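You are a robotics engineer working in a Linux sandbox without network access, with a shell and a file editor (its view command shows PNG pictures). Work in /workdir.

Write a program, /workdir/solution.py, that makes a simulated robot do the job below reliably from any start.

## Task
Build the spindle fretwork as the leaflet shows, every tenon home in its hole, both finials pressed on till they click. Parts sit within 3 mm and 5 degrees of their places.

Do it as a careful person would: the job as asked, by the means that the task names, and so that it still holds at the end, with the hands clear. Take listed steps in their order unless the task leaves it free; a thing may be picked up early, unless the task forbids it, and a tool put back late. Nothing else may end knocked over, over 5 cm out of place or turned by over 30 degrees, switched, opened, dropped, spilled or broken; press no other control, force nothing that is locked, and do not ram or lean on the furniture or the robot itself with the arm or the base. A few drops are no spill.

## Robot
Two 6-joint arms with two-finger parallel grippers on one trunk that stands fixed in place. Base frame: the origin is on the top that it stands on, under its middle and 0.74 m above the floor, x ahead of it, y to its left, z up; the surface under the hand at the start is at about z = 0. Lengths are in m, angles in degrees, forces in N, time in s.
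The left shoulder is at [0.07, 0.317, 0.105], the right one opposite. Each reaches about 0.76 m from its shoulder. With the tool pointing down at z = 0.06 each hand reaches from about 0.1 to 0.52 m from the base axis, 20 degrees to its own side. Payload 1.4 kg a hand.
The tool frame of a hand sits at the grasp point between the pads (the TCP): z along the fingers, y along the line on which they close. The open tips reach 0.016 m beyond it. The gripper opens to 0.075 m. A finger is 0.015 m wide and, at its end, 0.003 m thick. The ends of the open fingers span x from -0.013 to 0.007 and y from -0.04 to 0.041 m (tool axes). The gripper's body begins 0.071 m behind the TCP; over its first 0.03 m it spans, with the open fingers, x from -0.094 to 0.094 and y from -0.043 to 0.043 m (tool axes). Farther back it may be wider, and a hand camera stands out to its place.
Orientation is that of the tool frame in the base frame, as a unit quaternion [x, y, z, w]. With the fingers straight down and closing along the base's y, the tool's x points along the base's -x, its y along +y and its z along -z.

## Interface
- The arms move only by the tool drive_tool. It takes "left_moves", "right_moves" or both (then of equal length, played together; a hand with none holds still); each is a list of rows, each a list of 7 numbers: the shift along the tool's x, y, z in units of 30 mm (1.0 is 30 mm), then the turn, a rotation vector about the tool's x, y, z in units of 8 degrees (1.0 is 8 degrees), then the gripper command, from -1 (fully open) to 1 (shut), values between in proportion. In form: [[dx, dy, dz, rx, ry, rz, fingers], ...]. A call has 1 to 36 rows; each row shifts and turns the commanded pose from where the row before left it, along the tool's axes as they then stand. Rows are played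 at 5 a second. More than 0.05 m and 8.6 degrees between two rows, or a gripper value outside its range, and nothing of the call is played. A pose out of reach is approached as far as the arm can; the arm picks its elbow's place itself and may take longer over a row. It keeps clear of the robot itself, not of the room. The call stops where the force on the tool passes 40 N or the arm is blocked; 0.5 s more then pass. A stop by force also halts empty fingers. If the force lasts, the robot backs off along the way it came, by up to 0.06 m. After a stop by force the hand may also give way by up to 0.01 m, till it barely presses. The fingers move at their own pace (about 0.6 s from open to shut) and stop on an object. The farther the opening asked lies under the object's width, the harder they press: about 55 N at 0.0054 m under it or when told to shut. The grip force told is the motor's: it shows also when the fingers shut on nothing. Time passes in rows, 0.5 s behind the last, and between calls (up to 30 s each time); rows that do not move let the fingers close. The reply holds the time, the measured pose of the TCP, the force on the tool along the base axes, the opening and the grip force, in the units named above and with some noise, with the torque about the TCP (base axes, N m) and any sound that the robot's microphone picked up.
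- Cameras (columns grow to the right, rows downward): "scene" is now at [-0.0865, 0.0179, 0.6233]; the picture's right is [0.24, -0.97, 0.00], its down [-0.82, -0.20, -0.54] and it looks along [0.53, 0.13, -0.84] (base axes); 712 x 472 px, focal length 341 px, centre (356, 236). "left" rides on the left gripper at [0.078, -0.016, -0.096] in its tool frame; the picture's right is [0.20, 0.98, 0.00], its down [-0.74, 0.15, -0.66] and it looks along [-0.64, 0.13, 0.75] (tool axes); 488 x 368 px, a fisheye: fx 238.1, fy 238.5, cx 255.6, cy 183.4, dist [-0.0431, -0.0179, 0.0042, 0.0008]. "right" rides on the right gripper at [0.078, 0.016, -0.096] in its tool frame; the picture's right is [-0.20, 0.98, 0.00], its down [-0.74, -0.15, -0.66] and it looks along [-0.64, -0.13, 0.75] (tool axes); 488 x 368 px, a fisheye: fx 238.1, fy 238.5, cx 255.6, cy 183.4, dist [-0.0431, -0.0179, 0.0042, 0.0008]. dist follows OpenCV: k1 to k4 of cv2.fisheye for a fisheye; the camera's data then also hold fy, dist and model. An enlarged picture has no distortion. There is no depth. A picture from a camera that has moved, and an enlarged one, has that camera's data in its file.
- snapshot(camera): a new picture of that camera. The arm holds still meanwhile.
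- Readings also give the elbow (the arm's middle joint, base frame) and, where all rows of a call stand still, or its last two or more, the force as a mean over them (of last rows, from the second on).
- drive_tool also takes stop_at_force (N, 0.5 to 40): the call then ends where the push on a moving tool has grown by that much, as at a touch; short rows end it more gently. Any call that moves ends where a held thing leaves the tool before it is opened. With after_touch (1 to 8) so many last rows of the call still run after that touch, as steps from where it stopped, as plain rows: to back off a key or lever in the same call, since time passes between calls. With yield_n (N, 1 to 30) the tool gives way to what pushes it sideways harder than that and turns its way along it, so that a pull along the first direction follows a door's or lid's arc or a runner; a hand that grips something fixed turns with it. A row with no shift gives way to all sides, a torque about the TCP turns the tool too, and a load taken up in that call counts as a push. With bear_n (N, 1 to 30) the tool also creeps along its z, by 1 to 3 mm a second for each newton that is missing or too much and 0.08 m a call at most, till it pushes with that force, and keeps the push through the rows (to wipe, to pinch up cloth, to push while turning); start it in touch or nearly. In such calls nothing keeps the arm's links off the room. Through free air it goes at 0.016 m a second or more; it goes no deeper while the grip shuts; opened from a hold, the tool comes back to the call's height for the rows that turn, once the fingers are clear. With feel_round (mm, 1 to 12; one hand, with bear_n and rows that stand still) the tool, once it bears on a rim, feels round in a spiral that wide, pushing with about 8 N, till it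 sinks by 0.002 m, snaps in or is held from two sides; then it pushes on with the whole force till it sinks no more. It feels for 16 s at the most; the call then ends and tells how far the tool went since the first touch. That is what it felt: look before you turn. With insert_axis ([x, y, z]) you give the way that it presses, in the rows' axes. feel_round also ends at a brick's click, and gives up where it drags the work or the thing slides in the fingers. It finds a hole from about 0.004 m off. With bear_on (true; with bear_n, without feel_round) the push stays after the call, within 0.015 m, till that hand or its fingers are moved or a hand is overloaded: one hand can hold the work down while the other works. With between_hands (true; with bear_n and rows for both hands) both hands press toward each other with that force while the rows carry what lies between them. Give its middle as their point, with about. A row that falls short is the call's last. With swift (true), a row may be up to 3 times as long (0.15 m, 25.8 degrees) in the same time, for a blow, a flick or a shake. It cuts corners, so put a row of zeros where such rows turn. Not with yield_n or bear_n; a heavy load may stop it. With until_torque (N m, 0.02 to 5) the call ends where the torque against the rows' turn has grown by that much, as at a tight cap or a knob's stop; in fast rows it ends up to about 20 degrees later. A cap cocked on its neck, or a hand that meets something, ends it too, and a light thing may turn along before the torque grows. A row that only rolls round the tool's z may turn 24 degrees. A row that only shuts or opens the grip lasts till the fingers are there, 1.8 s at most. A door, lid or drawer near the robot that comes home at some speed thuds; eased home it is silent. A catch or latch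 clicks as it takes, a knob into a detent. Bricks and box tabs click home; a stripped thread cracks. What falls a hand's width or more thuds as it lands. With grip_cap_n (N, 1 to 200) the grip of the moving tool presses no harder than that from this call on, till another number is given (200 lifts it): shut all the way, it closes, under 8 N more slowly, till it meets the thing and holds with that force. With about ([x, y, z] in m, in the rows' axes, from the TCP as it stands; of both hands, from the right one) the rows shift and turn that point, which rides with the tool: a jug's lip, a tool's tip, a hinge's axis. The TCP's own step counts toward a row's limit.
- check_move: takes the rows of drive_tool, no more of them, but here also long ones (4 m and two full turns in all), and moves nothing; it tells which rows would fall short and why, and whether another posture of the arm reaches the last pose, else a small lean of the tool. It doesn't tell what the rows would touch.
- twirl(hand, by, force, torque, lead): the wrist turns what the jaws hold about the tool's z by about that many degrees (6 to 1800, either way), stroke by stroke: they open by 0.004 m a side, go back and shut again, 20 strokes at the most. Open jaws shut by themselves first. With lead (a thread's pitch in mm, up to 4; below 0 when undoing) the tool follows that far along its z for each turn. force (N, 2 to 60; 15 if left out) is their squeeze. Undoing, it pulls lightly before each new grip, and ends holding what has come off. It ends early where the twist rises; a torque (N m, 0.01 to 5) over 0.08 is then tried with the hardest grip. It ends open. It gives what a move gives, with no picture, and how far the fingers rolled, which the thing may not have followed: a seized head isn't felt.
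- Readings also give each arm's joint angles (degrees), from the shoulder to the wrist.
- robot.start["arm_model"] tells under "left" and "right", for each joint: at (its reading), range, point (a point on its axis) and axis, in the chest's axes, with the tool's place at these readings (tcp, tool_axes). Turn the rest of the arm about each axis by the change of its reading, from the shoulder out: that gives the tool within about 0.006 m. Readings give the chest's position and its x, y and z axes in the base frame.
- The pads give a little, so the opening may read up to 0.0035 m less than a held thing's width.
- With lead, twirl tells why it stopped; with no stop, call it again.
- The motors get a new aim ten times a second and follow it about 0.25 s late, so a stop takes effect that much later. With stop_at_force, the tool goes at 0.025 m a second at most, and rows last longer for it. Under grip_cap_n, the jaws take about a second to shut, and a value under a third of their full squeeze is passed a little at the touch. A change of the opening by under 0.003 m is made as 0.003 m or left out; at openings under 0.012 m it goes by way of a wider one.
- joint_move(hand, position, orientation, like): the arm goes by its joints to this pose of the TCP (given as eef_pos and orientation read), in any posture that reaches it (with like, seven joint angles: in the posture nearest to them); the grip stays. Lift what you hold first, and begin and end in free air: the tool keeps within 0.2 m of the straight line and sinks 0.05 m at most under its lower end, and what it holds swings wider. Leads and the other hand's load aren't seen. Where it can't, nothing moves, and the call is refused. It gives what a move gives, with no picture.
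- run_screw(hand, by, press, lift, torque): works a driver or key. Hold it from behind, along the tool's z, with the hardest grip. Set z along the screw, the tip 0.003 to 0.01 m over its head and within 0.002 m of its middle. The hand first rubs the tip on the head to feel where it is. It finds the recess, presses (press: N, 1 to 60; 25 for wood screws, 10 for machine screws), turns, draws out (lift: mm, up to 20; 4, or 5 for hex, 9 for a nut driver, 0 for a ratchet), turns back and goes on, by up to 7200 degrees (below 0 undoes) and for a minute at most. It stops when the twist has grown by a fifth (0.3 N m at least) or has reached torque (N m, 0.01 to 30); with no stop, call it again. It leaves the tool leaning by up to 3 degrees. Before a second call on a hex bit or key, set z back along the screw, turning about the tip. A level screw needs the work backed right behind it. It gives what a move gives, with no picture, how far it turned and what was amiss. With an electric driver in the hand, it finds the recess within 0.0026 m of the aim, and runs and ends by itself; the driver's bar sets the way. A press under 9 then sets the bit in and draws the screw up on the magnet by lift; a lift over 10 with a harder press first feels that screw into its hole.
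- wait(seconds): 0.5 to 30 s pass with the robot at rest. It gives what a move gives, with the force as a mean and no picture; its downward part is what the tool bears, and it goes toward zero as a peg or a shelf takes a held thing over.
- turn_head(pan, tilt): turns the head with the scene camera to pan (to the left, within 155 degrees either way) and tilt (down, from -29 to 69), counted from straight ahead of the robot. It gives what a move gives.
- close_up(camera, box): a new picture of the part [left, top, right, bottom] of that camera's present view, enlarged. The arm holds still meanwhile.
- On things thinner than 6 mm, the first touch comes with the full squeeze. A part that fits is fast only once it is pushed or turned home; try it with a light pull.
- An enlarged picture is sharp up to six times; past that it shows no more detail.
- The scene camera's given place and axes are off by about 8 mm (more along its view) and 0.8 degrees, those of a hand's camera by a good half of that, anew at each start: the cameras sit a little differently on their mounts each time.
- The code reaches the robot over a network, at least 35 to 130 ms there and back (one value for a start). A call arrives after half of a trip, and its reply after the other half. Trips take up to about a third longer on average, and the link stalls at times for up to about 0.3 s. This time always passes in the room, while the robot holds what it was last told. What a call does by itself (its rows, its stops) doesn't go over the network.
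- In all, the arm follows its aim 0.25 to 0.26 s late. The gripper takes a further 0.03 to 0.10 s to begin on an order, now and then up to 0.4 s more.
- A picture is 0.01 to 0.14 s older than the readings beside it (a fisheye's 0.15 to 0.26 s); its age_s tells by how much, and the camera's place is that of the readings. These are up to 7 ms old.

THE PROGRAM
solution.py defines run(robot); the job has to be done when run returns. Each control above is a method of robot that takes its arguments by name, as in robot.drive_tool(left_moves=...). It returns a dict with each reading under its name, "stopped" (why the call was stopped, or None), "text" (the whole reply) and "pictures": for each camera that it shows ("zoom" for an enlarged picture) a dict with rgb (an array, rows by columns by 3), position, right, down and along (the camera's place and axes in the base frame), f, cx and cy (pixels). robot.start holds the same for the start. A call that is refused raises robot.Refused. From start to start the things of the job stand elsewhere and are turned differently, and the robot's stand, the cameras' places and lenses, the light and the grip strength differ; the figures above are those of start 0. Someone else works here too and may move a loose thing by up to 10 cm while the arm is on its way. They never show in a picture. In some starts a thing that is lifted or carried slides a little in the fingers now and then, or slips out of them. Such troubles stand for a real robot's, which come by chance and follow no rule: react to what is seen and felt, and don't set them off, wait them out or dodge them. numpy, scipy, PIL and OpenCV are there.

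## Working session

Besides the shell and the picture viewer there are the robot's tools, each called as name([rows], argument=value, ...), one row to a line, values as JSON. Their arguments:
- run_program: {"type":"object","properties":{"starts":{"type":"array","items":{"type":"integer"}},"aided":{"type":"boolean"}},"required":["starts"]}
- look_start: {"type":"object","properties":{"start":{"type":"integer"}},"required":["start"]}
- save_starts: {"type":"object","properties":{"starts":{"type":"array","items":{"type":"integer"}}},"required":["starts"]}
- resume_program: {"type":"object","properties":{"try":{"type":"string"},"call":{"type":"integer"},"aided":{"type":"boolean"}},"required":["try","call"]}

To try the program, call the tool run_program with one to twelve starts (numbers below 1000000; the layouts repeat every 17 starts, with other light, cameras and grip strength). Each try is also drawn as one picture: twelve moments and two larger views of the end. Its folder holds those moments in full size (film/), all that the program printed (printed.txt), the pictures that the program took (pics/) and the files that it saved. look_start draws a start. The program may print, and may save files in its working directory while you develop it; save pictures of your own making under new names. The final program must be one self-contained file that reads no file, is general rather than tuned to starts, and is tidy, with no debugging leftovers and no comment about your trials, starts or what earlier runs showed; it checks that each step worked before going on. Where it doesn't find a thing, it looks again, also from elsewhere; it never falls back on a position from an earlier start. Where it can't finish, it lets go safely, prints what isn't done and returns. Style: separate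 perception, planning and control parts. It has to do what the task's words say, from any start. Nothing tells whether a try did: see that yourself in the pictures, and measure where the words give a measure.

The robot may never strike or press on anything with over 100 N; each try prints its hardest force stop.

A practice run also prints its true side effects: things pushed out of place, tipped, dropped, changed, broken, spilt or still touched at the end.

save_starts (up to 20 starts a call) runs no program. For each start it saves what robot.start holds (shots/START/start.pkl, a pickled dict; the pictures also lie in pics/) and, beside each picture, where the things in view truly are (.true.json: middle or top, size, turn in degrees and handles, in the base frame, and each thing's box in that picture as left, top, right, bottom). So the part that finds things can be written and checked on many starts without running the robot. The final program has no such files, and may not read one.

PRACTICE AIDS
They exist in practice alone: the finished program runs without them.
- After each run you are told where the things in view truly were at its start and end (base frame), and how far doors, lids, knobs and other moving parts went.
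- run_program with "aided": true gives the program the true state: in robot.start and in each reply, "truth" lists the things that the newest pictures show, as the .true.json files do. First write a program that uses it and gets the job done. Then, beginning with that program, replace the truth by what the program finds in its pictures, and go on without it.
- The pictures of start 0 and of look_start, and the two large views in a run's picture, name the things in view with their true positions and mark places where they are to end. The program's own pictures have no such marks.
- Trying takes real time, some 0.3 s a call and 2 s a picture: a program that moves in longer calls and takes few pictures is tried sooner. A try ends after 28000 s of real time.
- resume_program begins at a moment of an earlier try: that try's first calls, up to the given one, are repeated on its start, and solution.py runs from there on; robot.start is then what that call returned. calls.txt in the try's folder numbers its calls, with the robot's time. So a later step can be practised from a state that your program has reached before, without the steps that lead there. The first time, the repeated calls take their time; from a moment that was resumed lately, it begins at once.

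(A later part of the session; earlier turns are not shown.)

```bash
cd /workdir && cat src/d_plan.py
```

```text
# ======================================================================================
# Planning
# ======================================================================================

class Trouble(Exception):
    """A step did not go as planned; it may be tried anew."""


BACK_OFF = 45 * MM
STEP_BACK = 25 * MM
HOVER = 7 * MM


class Fence:
    """The space known to be free of other things: over the kit, widening upward, and high up round the arms' feet."""

    CEILING = 0.63
    DISCS = np.array([(x, y * sign) for x, y in ((0.06, 0.3), (-0.14, 0.38)) for sign in (-1, 1)])

    def __init__(self, ground):
        feet = [arm_foot(side)[:2] for side in SIDES]
        self.sides = ConvexHull(np.array(ground + feet)).equations if ground else None

    def distance(self, points):
        """How far inside the points are."""
        flat, z = points[:, :2], points[:, 2]
        inside = np.minimum(0.27 - cdist(flat, self.DISCS).min(1), z - 0.2)
        if self.sides is not None:
            inside = np.maximum(inside, 15 * MM + 0.3 * z - (flat @ self.sides[:, :2].T + self.sides[:, 2]).max(1))
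        return np.minimum(inside, self.CEILING - z)


class Obstacles:
    """What one arm, with a given finger gap and whatever it holds, has to keep clear of."""

    def __init__(self, world, arm, gap, loaded=True, ignore=()):
        self.arm, self.gap, self.fence = arm, gap, Fence(world.ground)
        self.failures = [tool for failed, tool in world.failures if failed is arm]
        held = world.riders(arm)
        self.load = np.zeros((0, 4))
        for thing in held if loaded else ():
            balls = thing.shape.spheres()
            self.load = np.r_[self.load, np.c_[carry(relative(arm, thing), balls[:, :3]), balls[:, 3]]]
        self.solids = [(thing.shape, thing.pose()) for thing in world.things if thing not in held and thing not in ignore]
        self.solids += [(other.body(PARKED[side]), np.eye(4)) for side, other in world.arms.items() if other is not arm]
        self.solids += [(POLE, np.eye(4)), (world.clutter, np.eye(4))]

    def add(self, shape, T):
        self.solids.append((shape, T))
        return self

    def clearance(self, joints, table_factor=1.0):
        """For each posture, the least distance to anything (up to 40 mm) and how far the arm is inside the fence."""
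        centres, radii = self.arm.balls_at(joints, self.gap, self.load)
        trunk = len(LINK_BALLS[0]) + len(LINK_BALLS[1])
        hand = trunk + len(LINK_BALLS[2]) + len(LINK_BALLS[3])
        own = np.linalg.norm(centres[:, hand::3, None] - centres[:, None, :trunk], axis=3) - radii[hand::3, None] - radii[:trunk]
        fenced = self.fence.distance(centres[:, trunk:].reshape(-1, 3)).reshape(len(centres), -1) - radii[trunk:]
        centres, radii = centres[:, len(LINK_BALLS[0]) + 2:], radii[len(LINK_BALLS[0]) + 2:]
        points, radii = centres.reshape(-1, 3), np.tile(radii, len(centres))
        room = np.minimum(table_factor * (points[:, 2] - radii), 40 * MM)
        for shape, T in self.solids:
            near = ((points - carry(T, shape.middle)) ** 2).sum(1) < (shape.reach + radii + 40 * MM) ** 2
            if near.any():
                room[near] = np.minimum(room[near], shape.distance(carry(inverse(T), points[near])) - radii[near])
        own = np.minimum(own.min((1, 2)) + 5 * MM, foot_clearance(self.arm.side, joints, self.gap))
        return np.array([np.minimum(room.reshape(len(centres), -1).min(1), own), fenced.min(1)])


def joint_travel(change):
    """Roughly how far (m) the hand moves with a change of posture."""
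    return np.linalg.norm(change * [0.45, 0.45, 0.4, 0.35, 0.3, 0.2], axis=-1)


def between(a, b, step):
    return np.linspace(a, b, 2 + int(joint_travel(b - a) / step))


def plan_route(obstacles, start, goal, rng):
    """Postures from start to goal between which the arm can move freely, with a wide berth if there is room for it."""
    route = find_route(obstacles, start, goal, rng, 22 * MM, 1200) or find_route(obstacles, start, goal, rng, 10 * MM, 4000)
    if route is None:
        raise Trouble("no free way for the %s arm" % obstacles.arm.side)
    return route


def find_route(obstacles, start, goal, rng, berth, attempts):
    """Grows two random trees together; the clearance asked for rises from what the ends have to the berth."""
    ends, side = np.array([start, goal]), obstacles.arm.side
    tight, least_room = obstacles.clearance(ends), min(joint_room(side, ends).min() - 0.01, 0)

    def free(a, b):
        path = between(a, b, 10 * MM)
        away = joint_travel(path[:, None] - ends)
        needed = (tight[:, None] - [[[1.5 * MM]], [[5 * MM]]] + berth * np.maximum(away - 0.02, 0) / 0.15).min(2)
        needed = np.minimum(needed, [[berth], [0]])
        return (joint_room(side, path) >= least_room).all() and (obstacles.clearance(path) >= needed).all()

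    def nearest(tree, posture):
        return tree[joint_travel(np.array([branch[-1] for branch in tree]) - posture).argmin()]

    def draw(tree, hard):
        """A posture to grow toward: roughly on the way, a step upward from one in the tree, or tucked in or raised high."""
        sample = start + rng.random() * (goal - start) + rng.normal((0, -12, -15, 0, 0, 0), (20, 20, 25, 25, 20, 25)) * DEG
        if rng.random() < 0.35:
            tool = tool_pose(side, tree[-1 - int(len(tree) * rng.random() ** 2)][-1]) @ pose(rot_exp(rng.normal(0, 6 * DEG, 3)))
            raised = joints_for(side, shifted(tool, rng.normal(0.035 * UP, 0.015)))
            return sample if raised is None else raised
        if hard and rng.random() < 0.5:
            sample[1:] = (TUCKED if rng.random() < 0.75 else RAISED)[1:] + rng.normal(0, 3, 5) * DEG
        return sample

    if free(start, goal):
        return [start, goal]
    trees = [[start]], [[goal]]
    for attempt in range(attempts):
        grown, other = trees[attempt % 2], trees[1 - attempt % 2]
        sample = draw(grown, attempt > 40)
        branch = nearest(grown, sample)
        tip = branch[-1] + (sample - branch[-1]) * min(1, rng.uniform(0.03, 0.2) / joint_travel(sample - branch[-1]))
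        if free(branch[-1], tip):
            grown.append(branch + [tip])
            for meeting in (nearest(other, tip), other[-1]):
                if free(tip, meeting[-1]):
                    route = grown[-1] + meeting[::-1]
                    return shorten(route[::-1] if attempt % 2 else route, free)
    return None


def shorten(route, free):
    route = [route[0]] + [posture for a, b in zip(route, route[1:]) for posture in between(a, b, 0.06)[1:]]
    short, at = [route[0]], 0
    while at < len(route) - 1:
        at = next((k for k in range(len(route) - 1, at + 1, -1) if free(route[at], route[k])), at + 1)
        short.append(route[at])
    return short


class Grip:
    """A way to hold a part: a point of it (mm) lies between the pads, depth beyond the TCP; the tilt counts from its z."""

    def __init__(self, point, depth, tilt_deg, width, merit, roll_deg=0, pinch=True):
        self.contact = np.array([0 if pinch else 4, 0, depth]) * MM
        self.tool = pose(rot_y(np.pi - tilt_deg * DEG) @ rot_z(roll_deg * DEG), np.array(point) * MM) @ pose(p=-self.contact)
        self.tilt, self.width, self.merit, self.pinch = tilt_deg * DEG, width * MM, merit, pinch
        self.opening = self.width + (16 if pinch else 7) * MM


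def grips_for(kind):
    """A little tilt keeps the soft wrist right above the part; much tilt is for parts that lie on their side."""
    if kind == "top rail":
        return [Grip((along, 0, 9), 9.5, tilt, 40, -abs(along) / 40 - abs(tilt) / 60)
                for along in range(-125, 126, 25) for tilt in (-32, -20, 10, 20, 32)]
    steep = (55, 62, 70, 80, 90, -90, -80, -70)
    if kind == "finial":
        return [Grip((0, 0, 7), 6.5, tilt, 24, -abs(abs(tilt) - 70) / 25) for tilt in steep]
    if kind == "ball":
        return [Grip((0, 0, 0), 5.5, tilt, 29, -abs(tilt - 22) / 15) for tilt in (12, 16, 20, 25, 30, 36, 45, *steep[:5])]
    height, width = {"post": (112, 28), "spindle": (119, 14)}.get(kind, (114, 10))
    return ([Grip((0, 0, height), 0, tilt, width, -(abs(tilt - 14) / 12) ** 1.7) for tilt in (12, 16, 20, 25, 30, 38)]
            + [Grip((0, 0, height), 5 if kind == "post" else 11, tilt, width, -3 - abs(tilt) / 30) for tilt in steep])


# Further places by which a lying rod can be held: height and width (mm).
WAISTS = {"post": ((13, 28), (65, 24.8)), "spindle": ((6, 17.6), (40, 23), (96, 18)),
          "low dowel": ((4, 17.6), (55, 10), (85, 10)), "high dowel": ((4, 17.6), (40, 13), (90, 10))}


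def spare_grips(kind):
    """Further grips that will do for moving a part to a better spot; at a pinch, a finial can be held end to end."""
    if kind == "ball":
        return [Grip((0, 0, 0), 5.5, tilt, 29, -1) for tilt in (-45, -30, -20, -10, 0, 6)]
    if kind in RODS:
        return [Grip((0, 0, height), max(16.5 - width / 2, 5), tilt, width, -4 - abs(height - 60) / 40 - abs(abs(tilt) - 90) / 30)
                for height, width in WAISTS[kind] for tilt in (-115, -90, -65, 65, 90, 115)]
    if kind == "top rail":
        return []
    depths = ((7, 0), (11, -1.5))
    return ([Grip((0, 0, 7), depth, sign * tilt, 24, merit - abs(tilt - 90) / 40)
             for depth, merit in depths for tilt in range(34, 150, 7) for sign in (-1, 1)]
            + [Grip((0, 0, 20.5), depth, 90, 41, merit - 7, roll) for depth, merit in depths for roll in (-90, 90)])


def presses_for(part):
    """Ways to bear on a part on its seat; a ball is pushed by the finger tips astride its dowel, tilted to clear the palm."""
    kind = part.kind
    if kind == "ball":
        least = 28 if part.parent.kind == "low dowel" else 11
        return [Grip((0, 0, 13), 16.5, least + more, 12.5, -more / 4, pinch=False) for more in range(0, 16, 3)]
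    if kind == "top rail":
        return [Grip((along, 0, 9), 9.5, tilt, 40, -abs(tilt) / 20) for along in range(-125, 126, 25) for tilt in (-20, 10, 20, 32)]
    height, width = {"finial": (22, 24), "post": (112, 28), "spindle": (119, 14)}.get(kind, (126, 10))
    return [Grip((0, 0, height), 0, tilt, width, -abs(tilt - 11) / 4) for tilt in (9, 11, 13, 15, 17, 20, 24, 30)]


def twins(kind):
    """The turns that leave a part looking the same."""
    turns = [pose(rot_z(a * DEG)) for a in range(0, 360, 180 if kind == "top rail" else 10)]
    return turns + [turn @ pose(rot_x(np.pi)) for turn in turns] if kind == "ball" else turns


def backed_off(tool, distance=BACK_OFF):
    return shifted(tool, -distance * tool[:3, 2])


def approach(tool):
    return [tool, backed_off(tool, BACK_OFF / 2), backed_off(tool)]


def best_station(obstacles, ways, least=1.5 * MM, bonus=lambda number: 0):
    """Of several ways (lists of tool poses), the roomiest that is unlike those that failed: (merit, its number), or None."""
    arm, numbers, postures = obstacles.arm, [], []
    for number, way in enumerate(ways):
        joints = list(itertools.takewhile(lambda found: found is not None, map(arm.joints_at, way)))
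        if len(joints) == len(way):
            numbers.append(number)
            postures.append(joints)
    if not numbers:
        return None
    postures = np.array(postures)
    room = joint_room(arm.side, postures).min(1)
    usable = room > (1 * DEG if least else -1 * DEG)
    if not usable.any():
        return None
    numbers, postures, room = np.array(numbers)[usable], postures[usable], room[usable]
    clearance, fenced = obstacles.clearance(postures.reshape(-1, 6), 4.0).reshape(2, len(postures), -1).min(2)
    merit = (-6 * np.exp(-clearance / (4 * MM)) - 2 * np.exp(-room / (3 * DEG)) + np.minimum(fenced, 0) / (15 * MM)
             - (postures[:, 0, 4] / (45 * DEG)) ** 2 - 0.4 * (postures[:, 0, 5] / (90 * DEG)) ** 2)
    merit += [bonus(k) - sum(5 * np.exp(-stride(ways[k][0], tool) / 0.12) for tool in obstacles.failures) for k in numbers]
    merit[clearance < least] = -np.inf
    return (merit.max(), numbers[merit.argmax()]) if np.isfinite(merit.max()) else None


class Seat:
    """Where a part belongs: a place on its base, entered from above over the stroke (mm) and let go of at the slack."""

    def __init__(self, kind, base, place, stroke, slack=0.0):
        self.kind, self.base, self.place = kind, base, place
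        self.stroke, self.slack, self.unknowns = stroke * MM, slack * MM, base.unknowns

    def pose(self):
        return self.base.pose() @ self.place

    def error_of(self, part):
        """The pose of a part in this seat's frame, without such turns as leave it looking the same."""
        T = relative(self, part)
        if part.kind == "top rail":
            return T @ pose(rot_z(np.pi if T[0, 0] < 0 else 0))
        return pose(rot_onto(UP, T[:3, 2]) if part.kind in RODS else None, T[:3, 3])

    def heights_of(self, part):
        """How far a part, or each end of a rail, stands above this seat."""
        return carry(self.error_of(part), part.ends() * [1, 1, 0])[:, 2]

    def height_of(self, part):
        return self.heights_of(part).max()

    def lean_of(self, part):
        """Which way and how far the tip of a rod stands aside from where the top rail is to meet it."""
        return carry(self.error_of(part), 143 * MM * UP) * [1, 1, 0] * (part.kind in RODS)

    def is_askew(self, part):
        return np.linalg.norm(self.lean_of(part)) > 12 * MM

    def tool_at(self, plan):
        """The tool's pose for pressing a part, shifted to where that part is now."""
        point = carry(plan.tool, plan.grip.contact)
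        return self.pose() @ shifted(plan.tool, carry(self.error_of(plan.part), point) - point)

    def tool_for(self, part, height, like):
        """The tool's pose, turned as little as can be from like, that has a held part at a height above this seat."""
        held, goal = part.place.value, self.pose()
        R = like[:3, :3] @ held[:3, :3]
        for axis in (2, 0) if isinstance(part.shape, Bar) else (2,):
            R = rot_onto(R[:, axis], goal[:3, axis] * np.sign(R[:, axis] @ goal[:3, axis])) @ R
        return pose(R, goal[:3, 3] + height * (UP if self.base is TABLE else goal[:3, 2])) @ inverse(held)


# The leaflet's steps: each part and the hole of the bottom rail that it goes into or over.
STEPS = (("post", 1), ("post", 7), ("spindle", 3), ("spindle", 5), ("low dowel", 2), ("low dowel", 6), ("high dowel", 4),
         ("ball", 2), ("ball", 4), ("ball", 6), ("top rail", 4), ("finial", 1), ("finial", 7))
ROD_IN_HOLE = {hole: kind for kind, hole in STEPS if kind in RODS}
COLLARS = {"low dowel": 30, "high dowel": 72}


def seat_for(world, kind, hole):
    """The seat of a step, or None while what it rests on is missing."""
    rails = world.all_of("bottom rail")
    if not rails:
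        return None
    if kind in RODS:
        return Seat(kind, rails[0], pose(p=rails[0].shape.holes[hole - 1]), 19)
    if kind == "top rail":
        return Seat(kind, rails[0], pose(p=154 * MM * UP), 30)
    rod = occupant(world, seat_for(world, ROD_IN_HOLE[hole], hole))
    if rod is None:
        return None
    if kind == "finial":
        return Seat(kind, rod, pose(p=148 * MM * UP), 12, 3.5)
    collar = COLLARS[rod.kind]
    return Seat(kind, rod, pose(p=(collar + 13) * MM * UP), 143 - collar, 98 - collar)


def occupant(world, seat):
    parts = world.all_on(seat.base) if seat else []
    return next((part for part in parts if part.kind == seat.kind and np.linalg.norm(relative(seat, part)[:2, 3]) < 15 * MM), None)


def seat_over_tips(world, seat):
    """The top rail's seat as it is entered over the rods between the posts: shifted to midway between their leans."""
    seats = [seat_for(world, kind, hole) for hole, kind in ROD_IN_HOLE.items() if kind != "post"]
    leans = np.array([inner.lean_of(occupant(world, inner)) for inner in seats])
    return Seat(seat.kind, seat.base, shifted(seat.place, (leans.min(0) + leans.max(0)) / 2), 13)


def open_steps(world):
    parts = [occupant(world, seat_for(world, *step)) for step in STEPS]
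    return [step for step, part in zip(STEPS, parts) if part is None or not part.home]


def foreseen(world, step):
    """The world as it will be when that step is due."""
    later, steps = copy.copy(world), STEPS[:STEPS.index(step)]
    used = [part for kind, _ in steps if kind != step[0] for part in world.free_parts(kind)]
    later.things = [thing for thing in world.things if thing not in used]
    for seat in (seat_for(later, *earlier) for earlier in steps):
        if occupant(later, seat) is None:
            later.things.append(Thing(seat.kind, seat.base, Unknown(seat.place, 0)))
    return later


class Plan:
    """One arm's way to go about a part: the grip and the tool's pose in the frame of the part or of its seat."""

    def __init__(self, arm, part, grip, tool, merit):
        self.arm, self.part, self.grip, self.tool, self.merit = arm, part, grip, tool, merit


def best_plan(plans):
    return max(filter(None, plans), key=lambda plan: plan.merit, default=None)


def plan_taking(world, arm, part, start, grip):
    """The best way to take up a part that lies at the pose start with this grip, or None."""
    tools = [turn @ grip.tool for turn in twins(part.kind) if (start @ turn @ grip.tool)[2, 2] < -0.3]
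    obstacles = Obstacles(world, arm, grip.opening, loaded=False, ignore=[part]).add(part.shape, start)
    lift = (31 if part.kind in RODS and start[2, 2] > 0.9 else 12) * MM * UP
    best = best_station(obstacles, [approach(start @ tool) + [shifted(start @ tool, lift)] for tool in tools])
    return best and Plan(arm, part, grip, tools[best[1]], best[0])


def plan_leaving(world, arm, part, seat, grip, tool, room=2 * DEG):
    """The best way to seat a part held like that (the tool's pose in its frame) with some room for the joints, or None."""
    released = shifted(seat.pose(), seat.slack * UP)
    tools, ways = [], []
    for turned in (turn @ tool for turn in twins(part.kind)):
        hover = arm.joints_at(shifted(seat.pose() @ turned, (seat.stroke + HOVER) * UP))
        if hover is not None and joint_room(arm.side, hover) > room:
            tools.append(turned)
            ways.append(approach(released @ turned))
    obstacles = Obstacles(world, arm, grip.opening, loaded=False, ignore=[part]).add(part.shape, released)
    best = best_station(obstacles, ways)
    return best and Plan(arm, part, grip, tools[best[1]], best[0])


def plan_transfer(world, arm, part, start, seat, grips):
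    """The best way for this arm to take a part from the pose start so that it can bring it to the seat, or None."""
    plans = []
    for grip in grips:
        take = plan_taking(world, arm, part, start, grip)
        leave = take and plan_leaving(world, arm, part, seat, grip, take.tool)
        if leave:
            plans.append(Plan(arm, part, grip, take.tool, grip.merit + take.merit + leave.merit))
    return best_plan(plans)


def plan_pressing(world, arm, part, seat):
    """The best way for this arm to press a part from where it is down into its seat, or None."""
    plans, touched = [], [part, part.parent] if part.kind == "ball" else [part]
    heights = np.maximum(seat.heights_of(part), 0)
    start, along = shifted(seat.pose(), heights.max() * UP), 0.7 * part.ends()[:, 0] @ heights / (heights.sum() + 2 * MM)
    for grip in presses_for(part):
        tools = [turn @ grip.tool for turn in twins(part.kind) if turn[2, 2] > 0]
        ways = [[T @ tool for T in (seat.pose(), blend(seat.pose(), start, 0.5), start)]
                + [backed_off(T @ tool, STEP_BACK) for T in (seat.pose(), start)] for tool in tools]
        best = best_station(Obstacles(world, arm, grip.opening, ignore=touched), ways,
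                            bonus=lambda k: -abs(carry(tools[k], grip.contact)[0] - along) / (40 * MM))
        if best:
            plans.append(Plan(arm, part, grip, tools[best[1]], grip.merit + best[0]))
    return best_plan(plans)


def free_holes(world, rack):
    return [hole for hole in rack.shape.holes
            if all(np.linalg.norm(rod.place.value[:2, 3] - hole[:2]) > 10 * MM for rod in world.all_on(rack))]


def rests_for(world, part, slack=0):
    """Seats in which a part can be put aside: free holes of the racks for a rod, then the roomiest spots on the table."""
    racks = world.all_of("rack") if part.kind in RODS else []
    others = [thing for thing in world.things if thing is not part and thing.parent is TABLE]
    fence, balls, spots, rng = Fence(world.ground), part.shape.spheres(), [], np.random.default_rng(0)
    yaws, least = {"ball": ([0], 22), "top rail": (range(0, 180, 12), 10)}.get(part.kind, (range(0, 360, 45), 22))
    for spot, yaw in itertools.product(WORK_AREA[8::12, ::12].reshape(-1, 3), yaws):
        if part.kind == "top rail":
            T = pose(rot_z(yaw * DEG), spot)
        else:
            T = resting(part.kind, spot, 0 if part.kind == "ball" else 90 * DEG, yaw * DEG, 0, 0)[1]
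        points = carry(T, balls[:, :3])
        room = min([fence.distance(points).min() + 10 * MM] + [odd.distance(points).min() - 30 * MM for odd in (POLE, world.clutter)]
                   + [np.linalg.norm(points - arm_foot(side) * [1, 1, 0], axis=1).min() - 0.11 for side in SIDES]
                   + [thing.shape.distance(carry(inverse(thing.pose()), points)).min() for thing in others]) - balls[:, 3].max()
        if room > least * MM:
            spots.append((min(room, 50 * MM) + 10 * MM * rng.random(), Seat(part.kind, TABLE, T, 12 + slack, slack)))
    return ([Seat(part.kind, rack, pose(p=hole), 19) for rack in racks for hole in free_holes(world, rack)]
            + [seat for _, seat in sorted(spots, key=lambda spot: -spot[0])])


def ease_of_taking(world, part):
    """The merit of the best way to take up a part at all; the search ends at an easy one."""
    ease = -np.inf
    for arm, grip in itertools.product(world.arms.values(), grips_for(part.kind) + spare_grips(part.kind)):
        plan = plan_taking(world, arm, part, part.pose(), grip) if ease < -3 else None
        ease = max(ease, plan.merit + grip.merit) if plan else ease
    return ease


def plan_relay(world, later, part, seat):
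    """Where to put a part now so that it can be taken anew for its seat in the later world: (first plan, rest), or None."""
    def best_few(plans):
        return sorted(filter(None, plans), key=lambda plan: -plan.merit - plan.grip.merit)[:3]

    grips, takes, leaves, choices = grips_for(part.kind), [], [], []
    for arm in world.arms.values():
        takes += best_few(plan_taking(world, arm, part, part.pose(), grip) for grip in grips + spare_grips(part.kind))
        leaves += best_few(plan_leaving(later, arm, part, seat, grip, grip.tool) for grip in grips)
    for rest in rests_for(world, part) if takes and leaves else ():
        seconds = [(plan_taking(later, leave.arm, part, rest.pose(), leave.grip), leave) for leave in leaves]
        seconds = [(take.merit + leave.merit + leave.grip.merit, leave.arm) for take, leave in seconds if take]
        for take in takes if len(seconds) >= min(3, len(leaves)) else ():
            first = plan_leaving(world, take.arm, part, rest, take.grip, take.tool)
            if first:
                second = max(merit + (arm is take.arm) for merit, arm in seconds)
                choices.append((take.grip.merit + take.merit + first.merit + second + take.arm.learnt, take, rest))
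        if len({rest for _, _, rest in choices}) >= 12:
            break
    return max(choices, key=lambda choice: choice[0])[1:] if choices else None


def plan_viewpoint(world, arm, target, swing_deg, tilt_deg, distance, lowest=0.24):
    """A posture, as near to the wish as can be, in which the hand's camera sees the target ahead of the fingers."""
    eye, outward = world.cameras[arm.side].mount.value[:3, 3], target - arm_foot(arm.side)
    obstacles, choices = Obstacles(world, arm, arm.gap), []
    for swing, tilt, away, aside in itertools.product(range(-75, 76, 15), range(15, 66, 10), np.arange(0.2, 0.6, 0.05), (0, 18)):
        R = rot_z(np.arctan2(outward[1], outward[0]) + swing * DEG) @ rot_y(np.pi - tilt * DEG)
        tool = pose(R, target - R @ (eye + away * rot_y(-(aside + 4) * DEG)[:, 2]))
        joints = arm.joints_at(tool) if tool[2, 3] >= lowest else None
        if joints is not None and joint_room(arm.side, joints) > 3 * DEG:
            wish = np.array([(swing - swing_deg) / 20, (tilt - tilt_deg) / 20, (away - distance) / 0.08, 1 - aside / 18])
            choices.append((wish @ wish, joints))
    for _, joints in sorted(choices, key=lambda choice: choice[0]):
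        if (obstacles.clearance(joints)[:, 0] > (35 * MM, 0)).all():
            return joints
    return None
```

```bash
cd /workdir && cat src/c2_belief.py src/f1_survey.py
```

```text
# ======================================================================================
# Perception: what the program believes
# ======================================================================================

CELL = 2.5 * MM
WORK_AREA = np.stack(np.meshgrid(np.arange(0.02, 0.58, CELL), np.arange(-0.36, 0.64, CELL), 0, indexing="ij"), -1)[:, :, 0]


class Unknown:
    """Six numbers that are being estimated: a pose or a set of joint angles."""

    def __init__(self, value, first_row):
        self.value, self.rows = value, np.arange(first_row, first_row + 6)

    def nudged(self, change):
        return self.value + change if self.value.ndim == 1 else self.value @ pose_exp(change)


class Table:
    """The frame that everything else is counted from."""

    unknowns = ()

    @staticmethod
    def pose():
        return np.eye(4)


TABLE = Table()


def relative(frame, other):
    """The pose of other as seen from frame."""
    return inverse(frame.pose()) @ other.pose()


class Belief:
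    """One Kalman filter over the errors of arms and cameras and the places of all things."""

    def __init__(self):
        self.unknowns, self.cov = [], np.zeros((0, 0))

    def add(self, value, cov):
        self.unknowns.append(Unknown(value, len(self.cov)))
        self.cov = np.pad(self.cov, (0, 6))
        self.loosen(self.unknowns[-1], cov)
        return self.unknowns[-1]

    def loosen(self, unknown, cov):
        self.cov[np.ix_(unknown.rows, unknown.rows)] += cov

    def fade(self, unknown, share, cov):
        """Keeps only that share of what is known; the rest returns to the covariance given."""
        self.cov[unknown.rows] *= share
        self.cov[:, unknown.rows] *= share
        self.loosen(unknown, (1 - share ** 2) * cov)

    def linearise(self, frame, other):
        """The relative pose of two frames and how it changes with each unknown."""
        T, slopes = relative(frame, other), np.zeros((6, len(self.cov)))
        back = inverse(T)
        for unknown in set(frame.unknowns) ^ set(other.unknowns):
            value = unknown.value
            for row, change in zip(unknown.rows, np.eye(6) * 1e-6):
                unknown.value = unknown.nudged(change)
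                slopes[:, row] = pose_log(back @ relative(frame, other)) / 1e-6
                unknown.value = value
        return T, slopes

    def predict(self, frame, other):
        T, slopes = self.linearise(frame, other)
        return T, slopes @ self.cov @ slopes.T

    def fuse(self, frame, other, anchor, information, pull):
        """Takes in a measurement of the relative pose, given as information and pull about the anchor pose."""
        before, total = [unknown.value for unknown in self.unknowns], np.zeros(len(self.cov))
        for _ in range(3):
            T, slopes = self.linearise(frame, other)
            gain = self.cov @ slopes.T @ np.linalg.inv(np.eye(6) + information @ slopes @ self.cov @ slopes.T)
            total = gain @ (pull - information @ (pose_log(inverse(anchor) @ T) - slopes @ total))
            for unknown, value in zip(self.unknowns, before):
                unknown.value = value
                unknown.value = unknown.nudged(total[unknown.rows])
        self.cov -= gain @ information @ slopes @ self.cov
        self.cov = (self.cov + self.cov.T) / 2

    def bring_down(self, frame, thing):
        """Takes it as known that a thing stands at no height in that frame."""
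        T, information = relative(frame, thing), np.diag([0, 0, 1, 0, 0, 0]) / (0.3 * MM) ** 2
        self.fuse(frame, thing, T, information, -T[2, 3] * information[2])

    def hand_over(self, thing, parent):
        """From now on the thing rides on another parent; it stays where it is."""
        thing.place.value, slopes = self.linearise(parent, thing)
        thing.parent = parent
        self.cov[thing.place.rows] = slopes @ self.cov
        self.cov[:, thing.place.rows] = self.cov @ slopes.T

    def set_down(self, thing, parent, place, cov):
        """Forgets where the thing was and takes it to be at that place on its parent."""
        thing.parent, thing.place.value = parent, place
        self.fade(thing.place, 0.0, cov)


class Thing:
    """A part or a rack, at some place on its parent: the table, another thing or a hand."""

    def __init__(self, kind, parent, place):
        self.kind, self.shape, self.parent, self.place = kind, SHAPES[kind], parent, place
        self.home, self.clicked, self.moved_aside, self.presses = False, False, False, 0

    @property
    def unknowns(self):
        return self.parent.unknowns + (self.place,)

    def pose(self):
        return self.parent.pose() @ self.place.value

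    def middle(self):
        return carry(self.pose(), self.shape.middle)

    def outline(self, low=-1.0):
        """Points in the table's frame that span the thing; of a rod, only from that height on."""
        shape = self.shape
        if isinstance(shape, Bar):
            points = itertools.product(np.linspace(-1, 1, 12) * shape.half[0], (-shape.half[1], shape.half[1]), (0, shape.size[2]))
        else:
            heights = np.linspace(max(low, shape.low), shape.high, 8)
            points = [shape.radius * heading(a * np.pi / 3) + height * UP for a in range(6) for height in heights]
        return carry(self.pose(), list(points))

    def ends(self):
        """The points of the thing's frame that lead the way into its seat."""
        return self.shape.holes[[0, -1]] * [1, 1, 0] if isinstance(self.shape, Bar) else self.shape.low * UP[None]

    def rides_on(self, frame):
        return self.parent is frame or isinstance(self.parent, Thing) and self.parent.rides_on(frame)


class Arm:
    """Where a tool truly is: its readings, plus joint offsets, a shifted foot and a drift that comes with moving."""

    DRIFT = spread(1.4, 0.28)

    def __init__(self, belief, side, readings):
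        self.belief, self.side, self.gap, self.learnt = belief, side, readings[side + "_finger_gap"], False
        self.offsets = belief.add(np.zeros(6), np.diag(np.array([1.0, 1.0, 1.2, 3.2, 1.8, 3.0]) * DEG) ** 2)
        self.foot = belief.add(pose(p=arm_foot(side)), spread((16, 7, 7), (0.35, 0.6, 0.1)))
        self.drift = belief.add(np.eye(4), self.DRIFT)
        self.unknowns = (self.offsets, self.foot, self.drift)
        # These errors largely cancel at the finger tips in a working posture.
        self.joints = AT_WORK
        belief.fuse(TABLE, self, self.pose(), np.diag([1, 1, 1, 0, 0, 0]) / (6 * MM) ** 2, np.zeros(6))
        self.joints = joints_for(side, self.read_tool(readings))

    def read_tool(self, readings):
        turn = Rotation.from_quat(readings[self.side + "_orientation"]).as_matrix()
        return pose(turn, readings[self.side + "_eef_pos"])

    def reading(self):
        return tool_pose(self.side, self.joints)

    def moved_to(self, reading):
        joints = joints_for(self.side, reading)
        if joints is not None:
            share = np.exp(-np.linalg.norm(joints - self.joints) / (45 * DEG))
            self.drift.value = blend(np.eye(4), self.drift.value, share)
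            self.belief.fade(self.drift, share, self.DRIFT)
            self.joints = joints

    def footing(self):
        return self.foot.value @ pose(p=-arm_foot(self.side))

    def pose(self):
        return self.footing() @ tool_pose(self.side, self.joints + self.offsets.value) @ self.drift.value

    def joints_at(self, T):
        """The joint readings at which the tool truly has pose T, or None."""
        joints = joints_for(self.side, inverse(self.footing()) @ T @ inverse(self.drift.value))
        return None if joints is None else joints - self.offsets.value

    def balls_at(self, joints, gap, load=()):
        centres, radii = arm_balls(self.side, joints + self.offsets.value, gap, load)
        return carry(self.footing(), centres), radii

    def body(self, joints=None):
        centres, radii = self.balls_at(self.joints if joints is None else joints, self.gap)
        return Cloud(np.c_[centres[0], radii])


class Camera:
    """A camera on a hand, or the scene camera on the table's frame, a little off its told place."""

    def __init__(self, belief, name, picture, parent):
        self.name, self.parent, self.lens = name, parent, picture
        self.size = np.array(picture["rgb"].shape[1::-1])
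        self.balance = None
        self.told = camera_pose(picture) if parent is TABLE else inverse(parent.reading()) @ camera_pose(picture)
        self.mount = belief.add(self.told, spread((6, 6, 13), 0.6) if parent is TABLE else spread((3.2, 3.2, 7), 0.35))
        self.unknowns = parent.unknowns + (self.mount,)
        self.fingers = None if parent is TABLE else Thing("fingers", parent, belief.add(np.eye(4), spread((0.4, 0.3, 0.7), 0.15)))

    def pose(self):
        return self.parent.pose() @ self.mount.value

    def pixels(self, points):
        """Where points of the camera's frame lie in its plain picture."""
        lens, aside = self.lens, np.linalg.norm(points[..., :2], axis=-1, keepdims=True) + 1e-9
        angle = np.arctan2(aside, points[..., 2:])
        if lens.get("model") == "fisheye":
            angle = np.minimum(angle, 80 * DEG)
            out = angle * (1 + sum(k * angle ** (2 * n + 2) for n, k in enumerate(lens["dist"])))
        else:
            out = np.tan(np.minimum(angle, 85 * DEG))
        return points[..., :2] / aside * out * lens["f"] + [lens["cx"], lens["cy"]]

    def covers(self, points):
        pixels = self.pixels(points)
        ahead = points[..., 2] > np.cos(52 * DEG) * np.linalg.norm(points, axis=-1)
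        return ((pixels > 2) & (pixels < self.size - 2)).all(-1) & ahead


class Clutter:
    """Other things than the kit: they are taken to stand some way high on the marked cells of the work area."""

    HEIGHT = 80 * MM

    def __init__(self, marked):
        self.marked, self.middle, self.reach = marked, np.zeros(3), 2.0
        self.field = np.minimum(CELL * cv2.distanceTransform(np.uint8(~marked), cv2.DIST_L2, 5), 0.1)

    def distance(self, points):
        cells = (points[:, :2] - WORK_AREA[0, 0, :2]) / CELL
        inside = np.clip(np.rint(cells), 0, np.array(self.field.shape) - 1).astype(int)
        aside = self.field[inside[:, 0], inside[:, 1]] + CELL * np.linalg.norm(cells - inside, axis=1)
        return np.hypot(aside, np.maximum(points[:, 2] - self.HEIGHT, 0))

    def without(self, spot):
        return Clutter(self.marked & (np.linalg.norm(WORK_AREA - spot, axis=-1) > 0.1))


class World:
    """The arms, the cameras, the things found so far, the spots that they have covered and the tool poses that failed."""

    def __init__(self, start):
        self.belief, self.things, self.ground, self.failures = Belief(), [], [], []
        self.clutter = Clutter(np.zeros(WORK_AREA.shape[:2], bool))
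        self.arms = {side: Arm(self.belief, side, start) for side in SIDES}
        self.cameras = {name: Camera(self.belief, name, start["pictures"][name], self.arms.get(name, TABLE))
                        for name in ("scene", *SIDES)}

    def add(self, kind, parent, place, cov):
        self.things.append(Thing(kind, parent, self.belief.add(place, cov)))
        return self.things[-1]

    def forget(self, thing):
        self.things = [other for other in self.things if other is not thing and not other.rides_on(thing)]

    def carry_over(self, riders, old, new):
        """Puts what rode on a bar on that bar as it was found anew, which may be end for end; failing that, as it was."""
        if new is None:
            self.things.append(old)
            new = old
        turn = pose(rot_z(np.pi if relative(old, new)[0, 0] < 0 else 0))
        for rider in riders:
            if rider.parent is old:
                rider.parent, rider.place.value = new, turn @ rider.place.value
        self.things += riders

    def all_of(self, *kinds):
        return [thing for thing in self.things if thing.kind in kinds]

    def all_on(self, parent):
        return [thing for thing in self.things if thing.parent is parent]

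    def free_parts(self, kind):
        return [part for part in self.all_of(kind) if part.parent is TABLE or part.parent in self.all_of("rack")]

    def riders(self, frame):
        return [thing for thing in self.things if thing.rides_on(frame)]

    def screens(self, camera, but=None):
        """All that may block the view of that camera: (shape, pose in the camera's frame)."""
        back = inverse(camera.pose())
        return [(thing.shape, back @ thing.pose()) for thing in self.things if thing is not but] + self.arm_screens(camera)

    def arm_screens(self, camera):
        back, found = inverse(camera.pose()), []
        for arm in self.arms.values():
            if arm is camera.parent:
                found += [(hull, back @ arm.pose()) for hull in finger_hulls(arm.gap)]
            else:
                found.append((arm.body(), back))
        return found


# ======================================================================================
# Control: looking around
# ======================================================================================

BARS = {"bottom rail": 1, "top rail": 1, "rack": 2}
KIT = collections.Counter(kind for kind, _ in STEPS)
TOUR = ((0, 35, 0.4), (35, 45, 0.3), (-30, 30, 0.3), (30, 45, 0.3), (-35, 55, 0.3), (20, 25, 0.35))


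class Survey:
    """Moves the arms out of the scene camera's way, or their cameras about, to learn where everything is."""

    def __init__(self, robot):
        self.world = World(robot.start)
        self.eyes = Eyes(robot, self.world)
        self.finder, self.scene = Finder(self.eyes), self.world.cameras["scene"]
        self.hands = {side: Hand(robot, self.world, side) for side in SIDES}
        self.hand, self.unsorted = None, {}

    def park(self):
        """Clears the scene camera's view; a held part stays over the table, and the long top rail where it is."""
        for hand in sorted(self.hands.values(), key=lambda hand: hand is not self.hand):
            if hand.held() is None:
                hand.park()
            elif hand.held().kind != "top rail":
                hand.travel_to(np.r_[SIDES[hand.side] * 50 * DEG, TUCKED[1:]])

    def use(self, side):
        """Makes way for that arm and, the first time, learns its errors."""
        for hand in self.hands.values():
            if hand.side != side:
                hand.park()
        self.hand = self.hands[side]
        if not self.hand.arm.learnt:
            self.learn_arm(self.hand)
            self.hand.arm.learnt = True
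        return self.hand

    def sides_by_ease(self, target):
        """The arms to look at a spot with: the one that holds a part, else both, the handier one first."""
        return ([side for side, hand in self.hands.items() if hand.held()]
                or sorted(SIDES, key=lambda side: np.linalg.norm(target - arm_foot(side)) - 0.25 * self.world.arms[side].learnt))

    def view_from_hand(self, side, target, *wish):
        """Takes a hand to where its camera sees the target; gives that camera, or None if there is no such place."""
        hand = self.use(side)
        joints = plan_viewpoint(self.world, hand.arm, target, *wish)
        if joints is None:
            return None
        hand.travel_to(joints)
        return hand.camera

    def observe_bars(self, view, camera, target):
        bars = [bar for bar in self.world.all_on(TABLE) if bar.kind in BARS]
        for bar in sorted(bars, key=lambda bar: np.linalg.norm(bar.middle() - target)):
            self.eyes.observe(view, camera, bar)

    def learn_arm(self, hand):
        """Finds the errors of an arm and its camera by looking at the nearest rails and racks from several sides."""
        bars = [bar.middle() for bar in self.world.all_on(TABLE) if bar.kind in BARS]
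        bars.sort(key=lambda middle: np.linalg.norm(middle - arm_foot(hand.side)))
        for target, wish in zip(itertools.cycle(bars[:3]), TOUR):
            joints = plan_viewpoint(self.world, hand.arm, target, *wish)
            if joints is not None:
                hand.travel_to(joints)
                view = self.eyes.overview(hand.camera)
                self.eyes.observe_fingers(view, hand.camera)
                self.observe_bars(view, hand.camera, target)

    def outlooks(self, cells, unseen):
        """Cameras to look with: the scene camera with the arms in ever new places, and the hands' over the unseen cells."""
        yield self.scene
        self.park()
        yield self.scene
        spots = list(WORK_AREA[48::60, 40::64].reshape(-1, 3))
        for _ in range(14):
            interest = unseen * np.exp(np.minimum(Fence(self.world.ground).distance(cells), 0) / 0.08)
            leads = self.finder.leads
            target = leads.pop(0) if leads else spots.pop(np.argmax((cdist(spots, cells) < 0.11) @ interest))
            camera = self.view_from_hand(self.sides_by_ease(target)[0], target, 0, 15, 0.35)
            if camera is not None:
                yield camera
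                yield self.scene

    def search(self, wanted):
        """Looks from one place after another till at least that many things of each kind are known."""
        def missing():
            return [kind for kind, count in wanted.items() if len(self.world.all_of(kind)) < count]

        cells = WORK_AREA[::4, ::4].reshape(-1, 3) + 12 * MM * UP
        unseen, fresh = np.ones(len(cells)), np.ones(len(cells), bool)
        for camera in self.outlooks(cells, unseen) if missing() else ():
            covered = camera.covers(carry(inverse(camera.pose()), cells))
            shown = unscreened(camera, cells, covered, self.world.screens(camera))
            if camera is self.scene and (shown & fresh).sum() < 20:
                continue
            view = self.eyes.overview(camera)
            if camera is self.scene:
                fresh &= ~shown
            else:
                self.observe_bars(view, camera, camera.pose()[:3, 3])
            unseen[shown & self.eyes.sample(view, camera, cells[None])[1][0]] *= 0.1
            self.find_bars(view, camera)
            self.finder.find_loose(view, camera, [kind for kind, count in KIT.items() if len(self.world.all_of(kind)) < count])
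            if not missing():
                break

    def find_bars(self, view, camera):
        for kind, count in BARS.items():
            for _ in range(count - len(self.world.all_of(kind))):
                bar = self.finder.find_bar(view, camera, kind)
                if bar is not None and kind == "rack":
                    self.doubt_holes(bar)

    def doubt_holes(self, rack):
        """All holes of a rack are to be looked at; till then those that seem free count as holding the thickest rod."""
        for hole in free_holes(self.world, rack):
            self.world.add("post", rack, pose(p=hole), IN_HOLE)
        self.unsorted.update({rod: [] for rod in self.world.all_on(rack)})

    def doubt(self, part):
        """A part was not seen where it should be."""
        if part.parent in self.world.all_of("rack"):
            self.doubt_holes(part.parent)
        else:
            self.world.forget(part)

    def look_closer(self, part):
        """Makes out a part on the table anew, from nearby."""
        spot = part.middle()
        camera = self.view_from_hand(self.sides_by_ease(spot)[0], spot, 0, 15, 0.25)
        if camera is not None:
            self.world.forget(part)
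            view = self.eyes.overview(camera)
            self.observe_bars(view, camera, spot)
            self.finder.find_loose(view, camera, [part.kind])

    def sort_rods(self):
        """Looks at the racks from the side to tell what stands in their doubtful holes."""
        for rack in self.world.all_of("rack"):
            rods, target = [rod for rod in self.world.all_on(rack) if rod in self.unsorted], rack.middle() + 60 * MM * UP
            for side, tilt, offset in itertools.product(self.sides_by_ease(target), (50, 35), (0, 35)):
                if all(is_clear(self.unsorted[rod]) for rod in rods):
                    break
                outward, across = target - arm_foot(side), rack.pose()[:3, 1]
                swing = np.arctan(np.cross(outward, across)[2] / (outward @ across + 1e-9)) / DEG
                camera = self.view_from_hand(side, target, np.clip(swing, -55, 55) - np.sign(swing) * offset, tilt, 0.35)
                view = camera and self.eyes.shoot(camera, np.concatenate([thing.outline() for thing in (rack, *rods)]))
                if view and self.eyes.observe(view, camera, rack, [slid(rack, 3, 2)]):
                    for rod in rods:
                        self.unsorted[rod] += self.finder.rod_scores(view, camera, rod)
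            if rods and not any(self.unsorted[rod] for rod in rods):
                self.world.forget(rack)
                raise Trouble("a rack is not where it was")
            for rod in rods:
                kind = rod_kind(self.unsorted.pop(rod))
                self.world.forget(rod)
                if kind is not None:
                    self.world.add(kind, rack, rod.place.value, IN_HOLE)

    def check_on(self, thing):
        """Forgets a thing that is gone from its spot; a bottom rail that carries parts is only let go for a newly found one."""
        view = self.eyes.shoot(self.scene, thing.outline(), 25 * MM)
        if view and self.eyes.observe(view, self.scene, thing, [slid(thing, 3, 2), slid(thing, 10, 6)]) is False:
            riders = self.world.riders(thing)
            self.world.forget(thing)
            if riders and thing.kind == "bottom rail":
                self.world.carry_over(riders, thing, self.finder.find_bar(self.eyes.overview(self.scene), self.scene, thing.kind))

    def find_frame(self):
        """Checks on what lies on the table and seeks the rails and racks that are not known."""
        self.park()
        for thing in self.world.all_on(TABLE):
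            self.check_on(thing)
        self.search(BARS)
        if not self.world.all_of("bottom rail"):
            raise Trouble("the bottom rail is not to be found")

    def find_kit(self):
        """Seeks whatever else is missing of the kit and notes what stands around it."""
        self.use(self.hand.side if self.hand else self.sides_by_ease(self.world.all_of("bottom rail")[0].middle())[0])
        self.sort_rods()
        self.search(KIT)
        self.finder.leads.clear()
        if any(len(self.world.all_of(kind)) < KIT[kind] for kind in RODS):
            for rack in self.world.all_of("rack"):
                self.doubt_holes(rack)
        self.sort_rods()
        self.park()
        self.finder.chart_clutter(self.eyes.overview(self.scene), self.scene)
```

```bash
cd /workdir && cat exp/dev.py exp/refit.py exp/r1.py 2>/dev/null | cut -c1-220; ls exp
```

```text
# ---- dev wrapper ----
import pickle, time, base64, zlib
np.set_printoptions(precision=1,suppress=True,linewidth=200)
NAMES={'wide bottom rail':'bottom rail','narrow top rail':'top rail','drilled offcut':'rack','dark end post':'post','turned spindle':'spindle','low collar dowel':'low dowel','high collar dowel':'high dowel','drilled ball
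LOG=open('log.txt','w')
def log(*a): print('#%d'%Spy.calls,*a,file=LOG,flush=True)
class Spy:
    clock=0; calls=0; truth=[]; pics=0; cur=None; last=None
    def __init__(s,robot): s._r=robot; s.start=robot.start; s.Refused=robot.Refused; Spy.truth=robot.start.get('truth') or []
    def __getattr__(s,n):
        f=getattr(s._r,n)
        def g(**k):
            r=f(**k); Spy.calls+=1
            if r.get('truth'): Spy.truth=r['truth']
            Spy.clock=r.get('clock',Spy.clock)
            extra=[l for l in r['text'].split('\n') if l.strip() and not l.startswith(('left_','right_','chest','stops so far','head','left j','right j','clock'))]
            if n=='drive_tool' and extra: log('!!',extra)
            return r
        return g
def _flush():
    if Spy.cur is not None:
        n,img,txt,_=Spy.cur
        for i,t in enumerate(txt[:14]): cv2.putText(img,t,(3,12+13*i),0,0.42,(255,255,255),1,cv2.LINE_AA)
        cv2.imwrite('ov%04d.jpg'%n,img[...,::-1],[1,88]); Spy.cur=None
_shoot=Eyes.shoot_box
def shoot_box(self,camera,low,high):
    _flush(); v=_shoot(self,camera,low,high); Spy.pics+=1
    Spy.cur=(Spy.calls,((np.clip(v.rgb,0,255)/255.)**0.75*255).astype(np.uint8).copy(),['#%d %s f%d'%(Spy.calls,camera.name,v.focal)],v); return v
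Eyes.shoot_box=shoot_box
def _paint(view,kind,f,screens,t):
    if Spy.cur and Spy.cur[3] is view:
        Spy.cur[2].append(t); tr=Trace(view,SHAPES[kind],f.T,screens)
        for q in tr.pixels: cv2.circle(Spy.cur[1],tuple(np.round(q*16).astype(int)),11,(0,255,0) if f.good else (255,0,0),-1,cv2.LINE_AA,4)
_fit=Eyes.fit
def fit(self,view,camera,thing,leeway=None):
    f=_fit(self,view,camera,thing,leeway)
    if f.in_sight:
        d=pose_log(inverse(relative(camera,thing))@f.T)
        t='%s%s q%.2f n%d s%.0f d%.1f/%.1f'%(thing.kind,'' if leeway is None else '+',f.quality,f.edges,f.surprise,np.linalg.norm(d[:3]+np.cross(d[3:],thing.shape.middle))/MM,np.linalg.norm(d[3:])/DEG)
        log('   fit',camera.name[0],t,'' if f.good else 'NO'); _paint(view,thing.kind,f,self.world.screens(camera,thing),t)
    return f
Eyes.fit=fit
_try=Eyes.try_out
def try_out(self,view,camera,parent,guesses,screens):
    if not guesses: return []
    fits=_try(self,view,camera,parent,guesses,screens); k=int(np.argmax([f.merit for f in fits])); f=fits[k]
    by={}
    for g,x in zip(guesses,fits): by[g[0]]=max(by.get(g[0],-9),x.merit)
    t='%s q%.2f n%d s%.0f o%.2f'%(guesses[k][0],f.quality,f.edges,f.surprise,f.open_share)
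    log('   try',camera.name[0],t,(camera.pose()@f.T)[:3,3]/MM,' '.join('%s:%.2f'%(a[:4],b) for a,b in by.items()) if len(by)>1 else '','' if f.good else 'NO'); _paint(view,guesses[k][0],f,screens,t)
    return fits
Eyes.try_out=try_out
def show_truth(*kinds):
    log('truth',[(NAMES[t['name']],t['centre'],t['tilt'],t['yaw']) for t in Spy.truth if NAMES.get(t['name']) in kinds])
def show_cal(w,side):
    a=w.arms[side]; c=w.cameras[side]; sd=np.sqrt(np.diag(w.belief.cov))
    log('cal',side,'off',a.offsets.value/DEG,sd[a.offsets.rows]/DEG,'mount',pose_log(inverse(c.told)@c.mount.value)/np.repeat([MM,DEG],3),sd[c.mount.rows][:3]/MM)
def tilt_of(g): return round((180-np.degrees(np.arctan2(g.tool[0,2],g.tool[2,2]))+180)%360-180)
def compare(w,truth):
    out=[]; left=list(w.things)
    for t in {(t['name'],tuple(t['centre'])):t for t in truth if t['name'] in NAMES}.values():
        c=[x for x in left if x.kind==NAMES[t['name']] and np.linalg.norm(x.middle()-t['centre'])<.03]
        if c: x=min(c,key=lambda x:np.linalg.norm(x.middle()-t['centre'])); left.remove(x); out.append('%s %.0f'%(x.kind[:4],np.linalg.norm(x.middle()-t['centre'])/MM))
        else: out.append('MISSING %s %s'%(t['name'],t['centre']))
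    return ', '.join(out+['EXTRA %s %s'%(x.kind,x.middle()/MM) for x in left if x.kind!='rack'])
# ---- recorder ----
REC={'fits':[],'joints':[]}
_align=align
def _desc(sh):
    for k,v in SHAPES.items():
        if v is sh: return k
    return ('cloud',sh.balls.astype(np.float32)) if isinstance(sh,Cloud) else ('hull',sh.corners.astype(np.float32))
def align(view,shape,expected,cov,screens=()):
    f=_align(view,shape,expected,cov,screens)
    if f.in_sight:
        import inspect; who=[fr.function for fr in inspect.stack(0)[1:7]]
        if 'find_loose' not in who or f.merit>.6:
            REC['fits'].append(dict(call=Spy.calls,pic=Spy.pics,kind=_desc(shape),expected=expected,cov=cov,screens=[(_desc(s),T) for s,T in screens if not isinstance(s,Cloud) or len(REC['fits'])<0],T=f.T,q=f.quality,s=f
    return f
_vi=View.__init__
def _vinit(s,p,b): _vi(s,p,b); s.bal=b
View.__init__=_vinit
_play=Hand.play
def play(s,readings,rest=1,start=None,**o):
    if not hasattr(s,'cmd'): s.cmd=s.arm.reading()
    if len(readings): s.cmd=s.cmd@inverse(s.arm.reading() if start is None else start)@readings[-1]
    _play(s,readings,rest,start,**o)
    import inspect
    REC['joints'].append((Spy.calls,s.side,joints_for(s.side,s.cmd),s.arm.joints,s.force(),len(readings),rest,[fr.function for fr in inspect.stack(0)[1:4]],joints_for(s.side,readings[-1]) if len(readings) else None))
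Hand.play=play
def save_rec(): pickle.dump(REC,open('rec.pkl','wb'))
import os,sys,glob,json,pickle
os.environ['OMP_NUM_THREADS']='1'
from PIL import Image
def load_src(d='/workdir/src'):
    g={}; exec(''.join(open(f).read() for f in sorted(glob.glob(d+'/[a-z]*.py'))),g); return g
class Run:
    def __init__(s,d):
        s.d='/workdir/runs/'+d; s.rec=pickle.load(open(s.d+'/rec.pkl','rb'))
        s.z=sorted(glob.glob(s.d+'/pics/*_zoom.png'),key=lambda f:int(os.path.basename(f).split('_')[0])); s.c=None
    def view(s,g,r):
        if s.c is None or s.c[0]!=(id(g),r['pic']):
            f=s.z[r['pic']-1]; p=json.load(open(f[:-3]+'json')); p['rgb']=g['np'].asarray(Image.open(f).convert('RGB')); s.c=((id(g),r['pic']),g['View'](p,r['balance']))
        return s.c[1]
def shape(g,k):
    if isinstance(k,str): return g['SHAPES'][k]
    return g['Cloud'](k[1]) if k[0]=='cloud' else g['Convex'](k[1].astype(float))
def refit(g,run,r,expected=None,cov=None):
    return g['align'](run.view(g,r),shape(g,r['kind']),r['expected'] if expected is None else expected,r['cov'] if cov is None else cov,[(shape(g,k),T) for k,T in r['screens']])
from refit import *
import collections
A=load_src('/workdir/'+sys.argv[1]); B=load_src(); np=A['np']; rng=np.random.default_rng(0)
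rows=collections.defaultdict(list); null=collections.defaultdict(list)
for d in sys.argv[2:]:
    run=Run(d); sel=[r for r in run.rec['fits'] if r['kind'] in ('ball','finial') and 'try_out' not in r['who'] or rng.random()<.06]
    out={}
    shifts=[]
    for r in sel:
        a=rng.uniform(0,2*np.pi); shifts.append(A['shifted'](r['expected'],np.array([np.cos(a),np.sin(a),0])*rng.uniform(.012,.03)))
    for n,g in (('A',A),('B',B)):
        out[n]=[(refit(g,run,r),refit(g,run,r,e)) for r,e in zip(sel,shifts)]
    for r,(a,a0),(b,b0) in zip(sel,out['A'],out['B']):
        S=A['SHAPES'][r['kind']]; m=lambda f:A['carry'](f.T,S.middle)
        dd=np.linalg.norm(m(a)-m(b))*1000
        rows[r['kind']].append((a.quality,b.quality,dd if a.good and b.good else 0,a.good,b.good))
        if a.good!=b.good or dd>1 and a.good: print(d,r['call'],r['kind'],r['who'][2],'%.2f -> %.2f d %.1f'%(a.quality,b.quality,dd))
        ref=a if a.quality>b.quality else b
        null[r['kind']].append([f.good and np.linalg.norm((m(f)-m(ref))[:2])>.004 for f in (a0,b0)])
for k,v in rows.items():
    v=np.array(v,float); print(k,len(v),'q',v[:,0].mean().round(3),v[:,1].mean().round(3),'d90',np.percentile(v[:,2],90).round(2),'good',v[:,3].sum(),v[:,4].sum(),'false',np.sum(null[k],0))
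base.py
blob.py
blob.sh
brief.sh
c9.py
cal0.pkl
cal0.py
clutter.pkl
common.py
dev.py
dry.py
e1.py
e10.py
e11.py
e12.py
e13.py
e14.py
e15.py
e16.py
e17.py
e18.py
e19.py
e2.py
e20.py
e21.py
e22.py
e24.py
e3.py
e30.py
e4.py
e40.py
e41.py
e5.py
f3.py
f3b.py
f4.py
f5.py
f6.py
f7.py
f8.py
fits5.pkl
full.py
j1.py
j2.py
j3.py
j4.py
k1.py
k10.py
k11.py
k12.py
k13.py
k14.py
k2.py
k20.py
k21.py
k22.py
k23.py
k3.py
k4.py
k5.py
k6.py
k7.py
k8.py
k9.py
lg.sh
lib.py
mk.sh
mont.py
r1.py
r2.py
r3.py
raw.py
rect.py
refit.py
s1.py
s2.py
t1.py
t10.py
t11.py
t12.py
t2.py
t3.py
t4.py
t5.py
t6.py
t7.py
t8.py
t9.py
truthworld.py
vis.py
watch.py
x0.pkl
```

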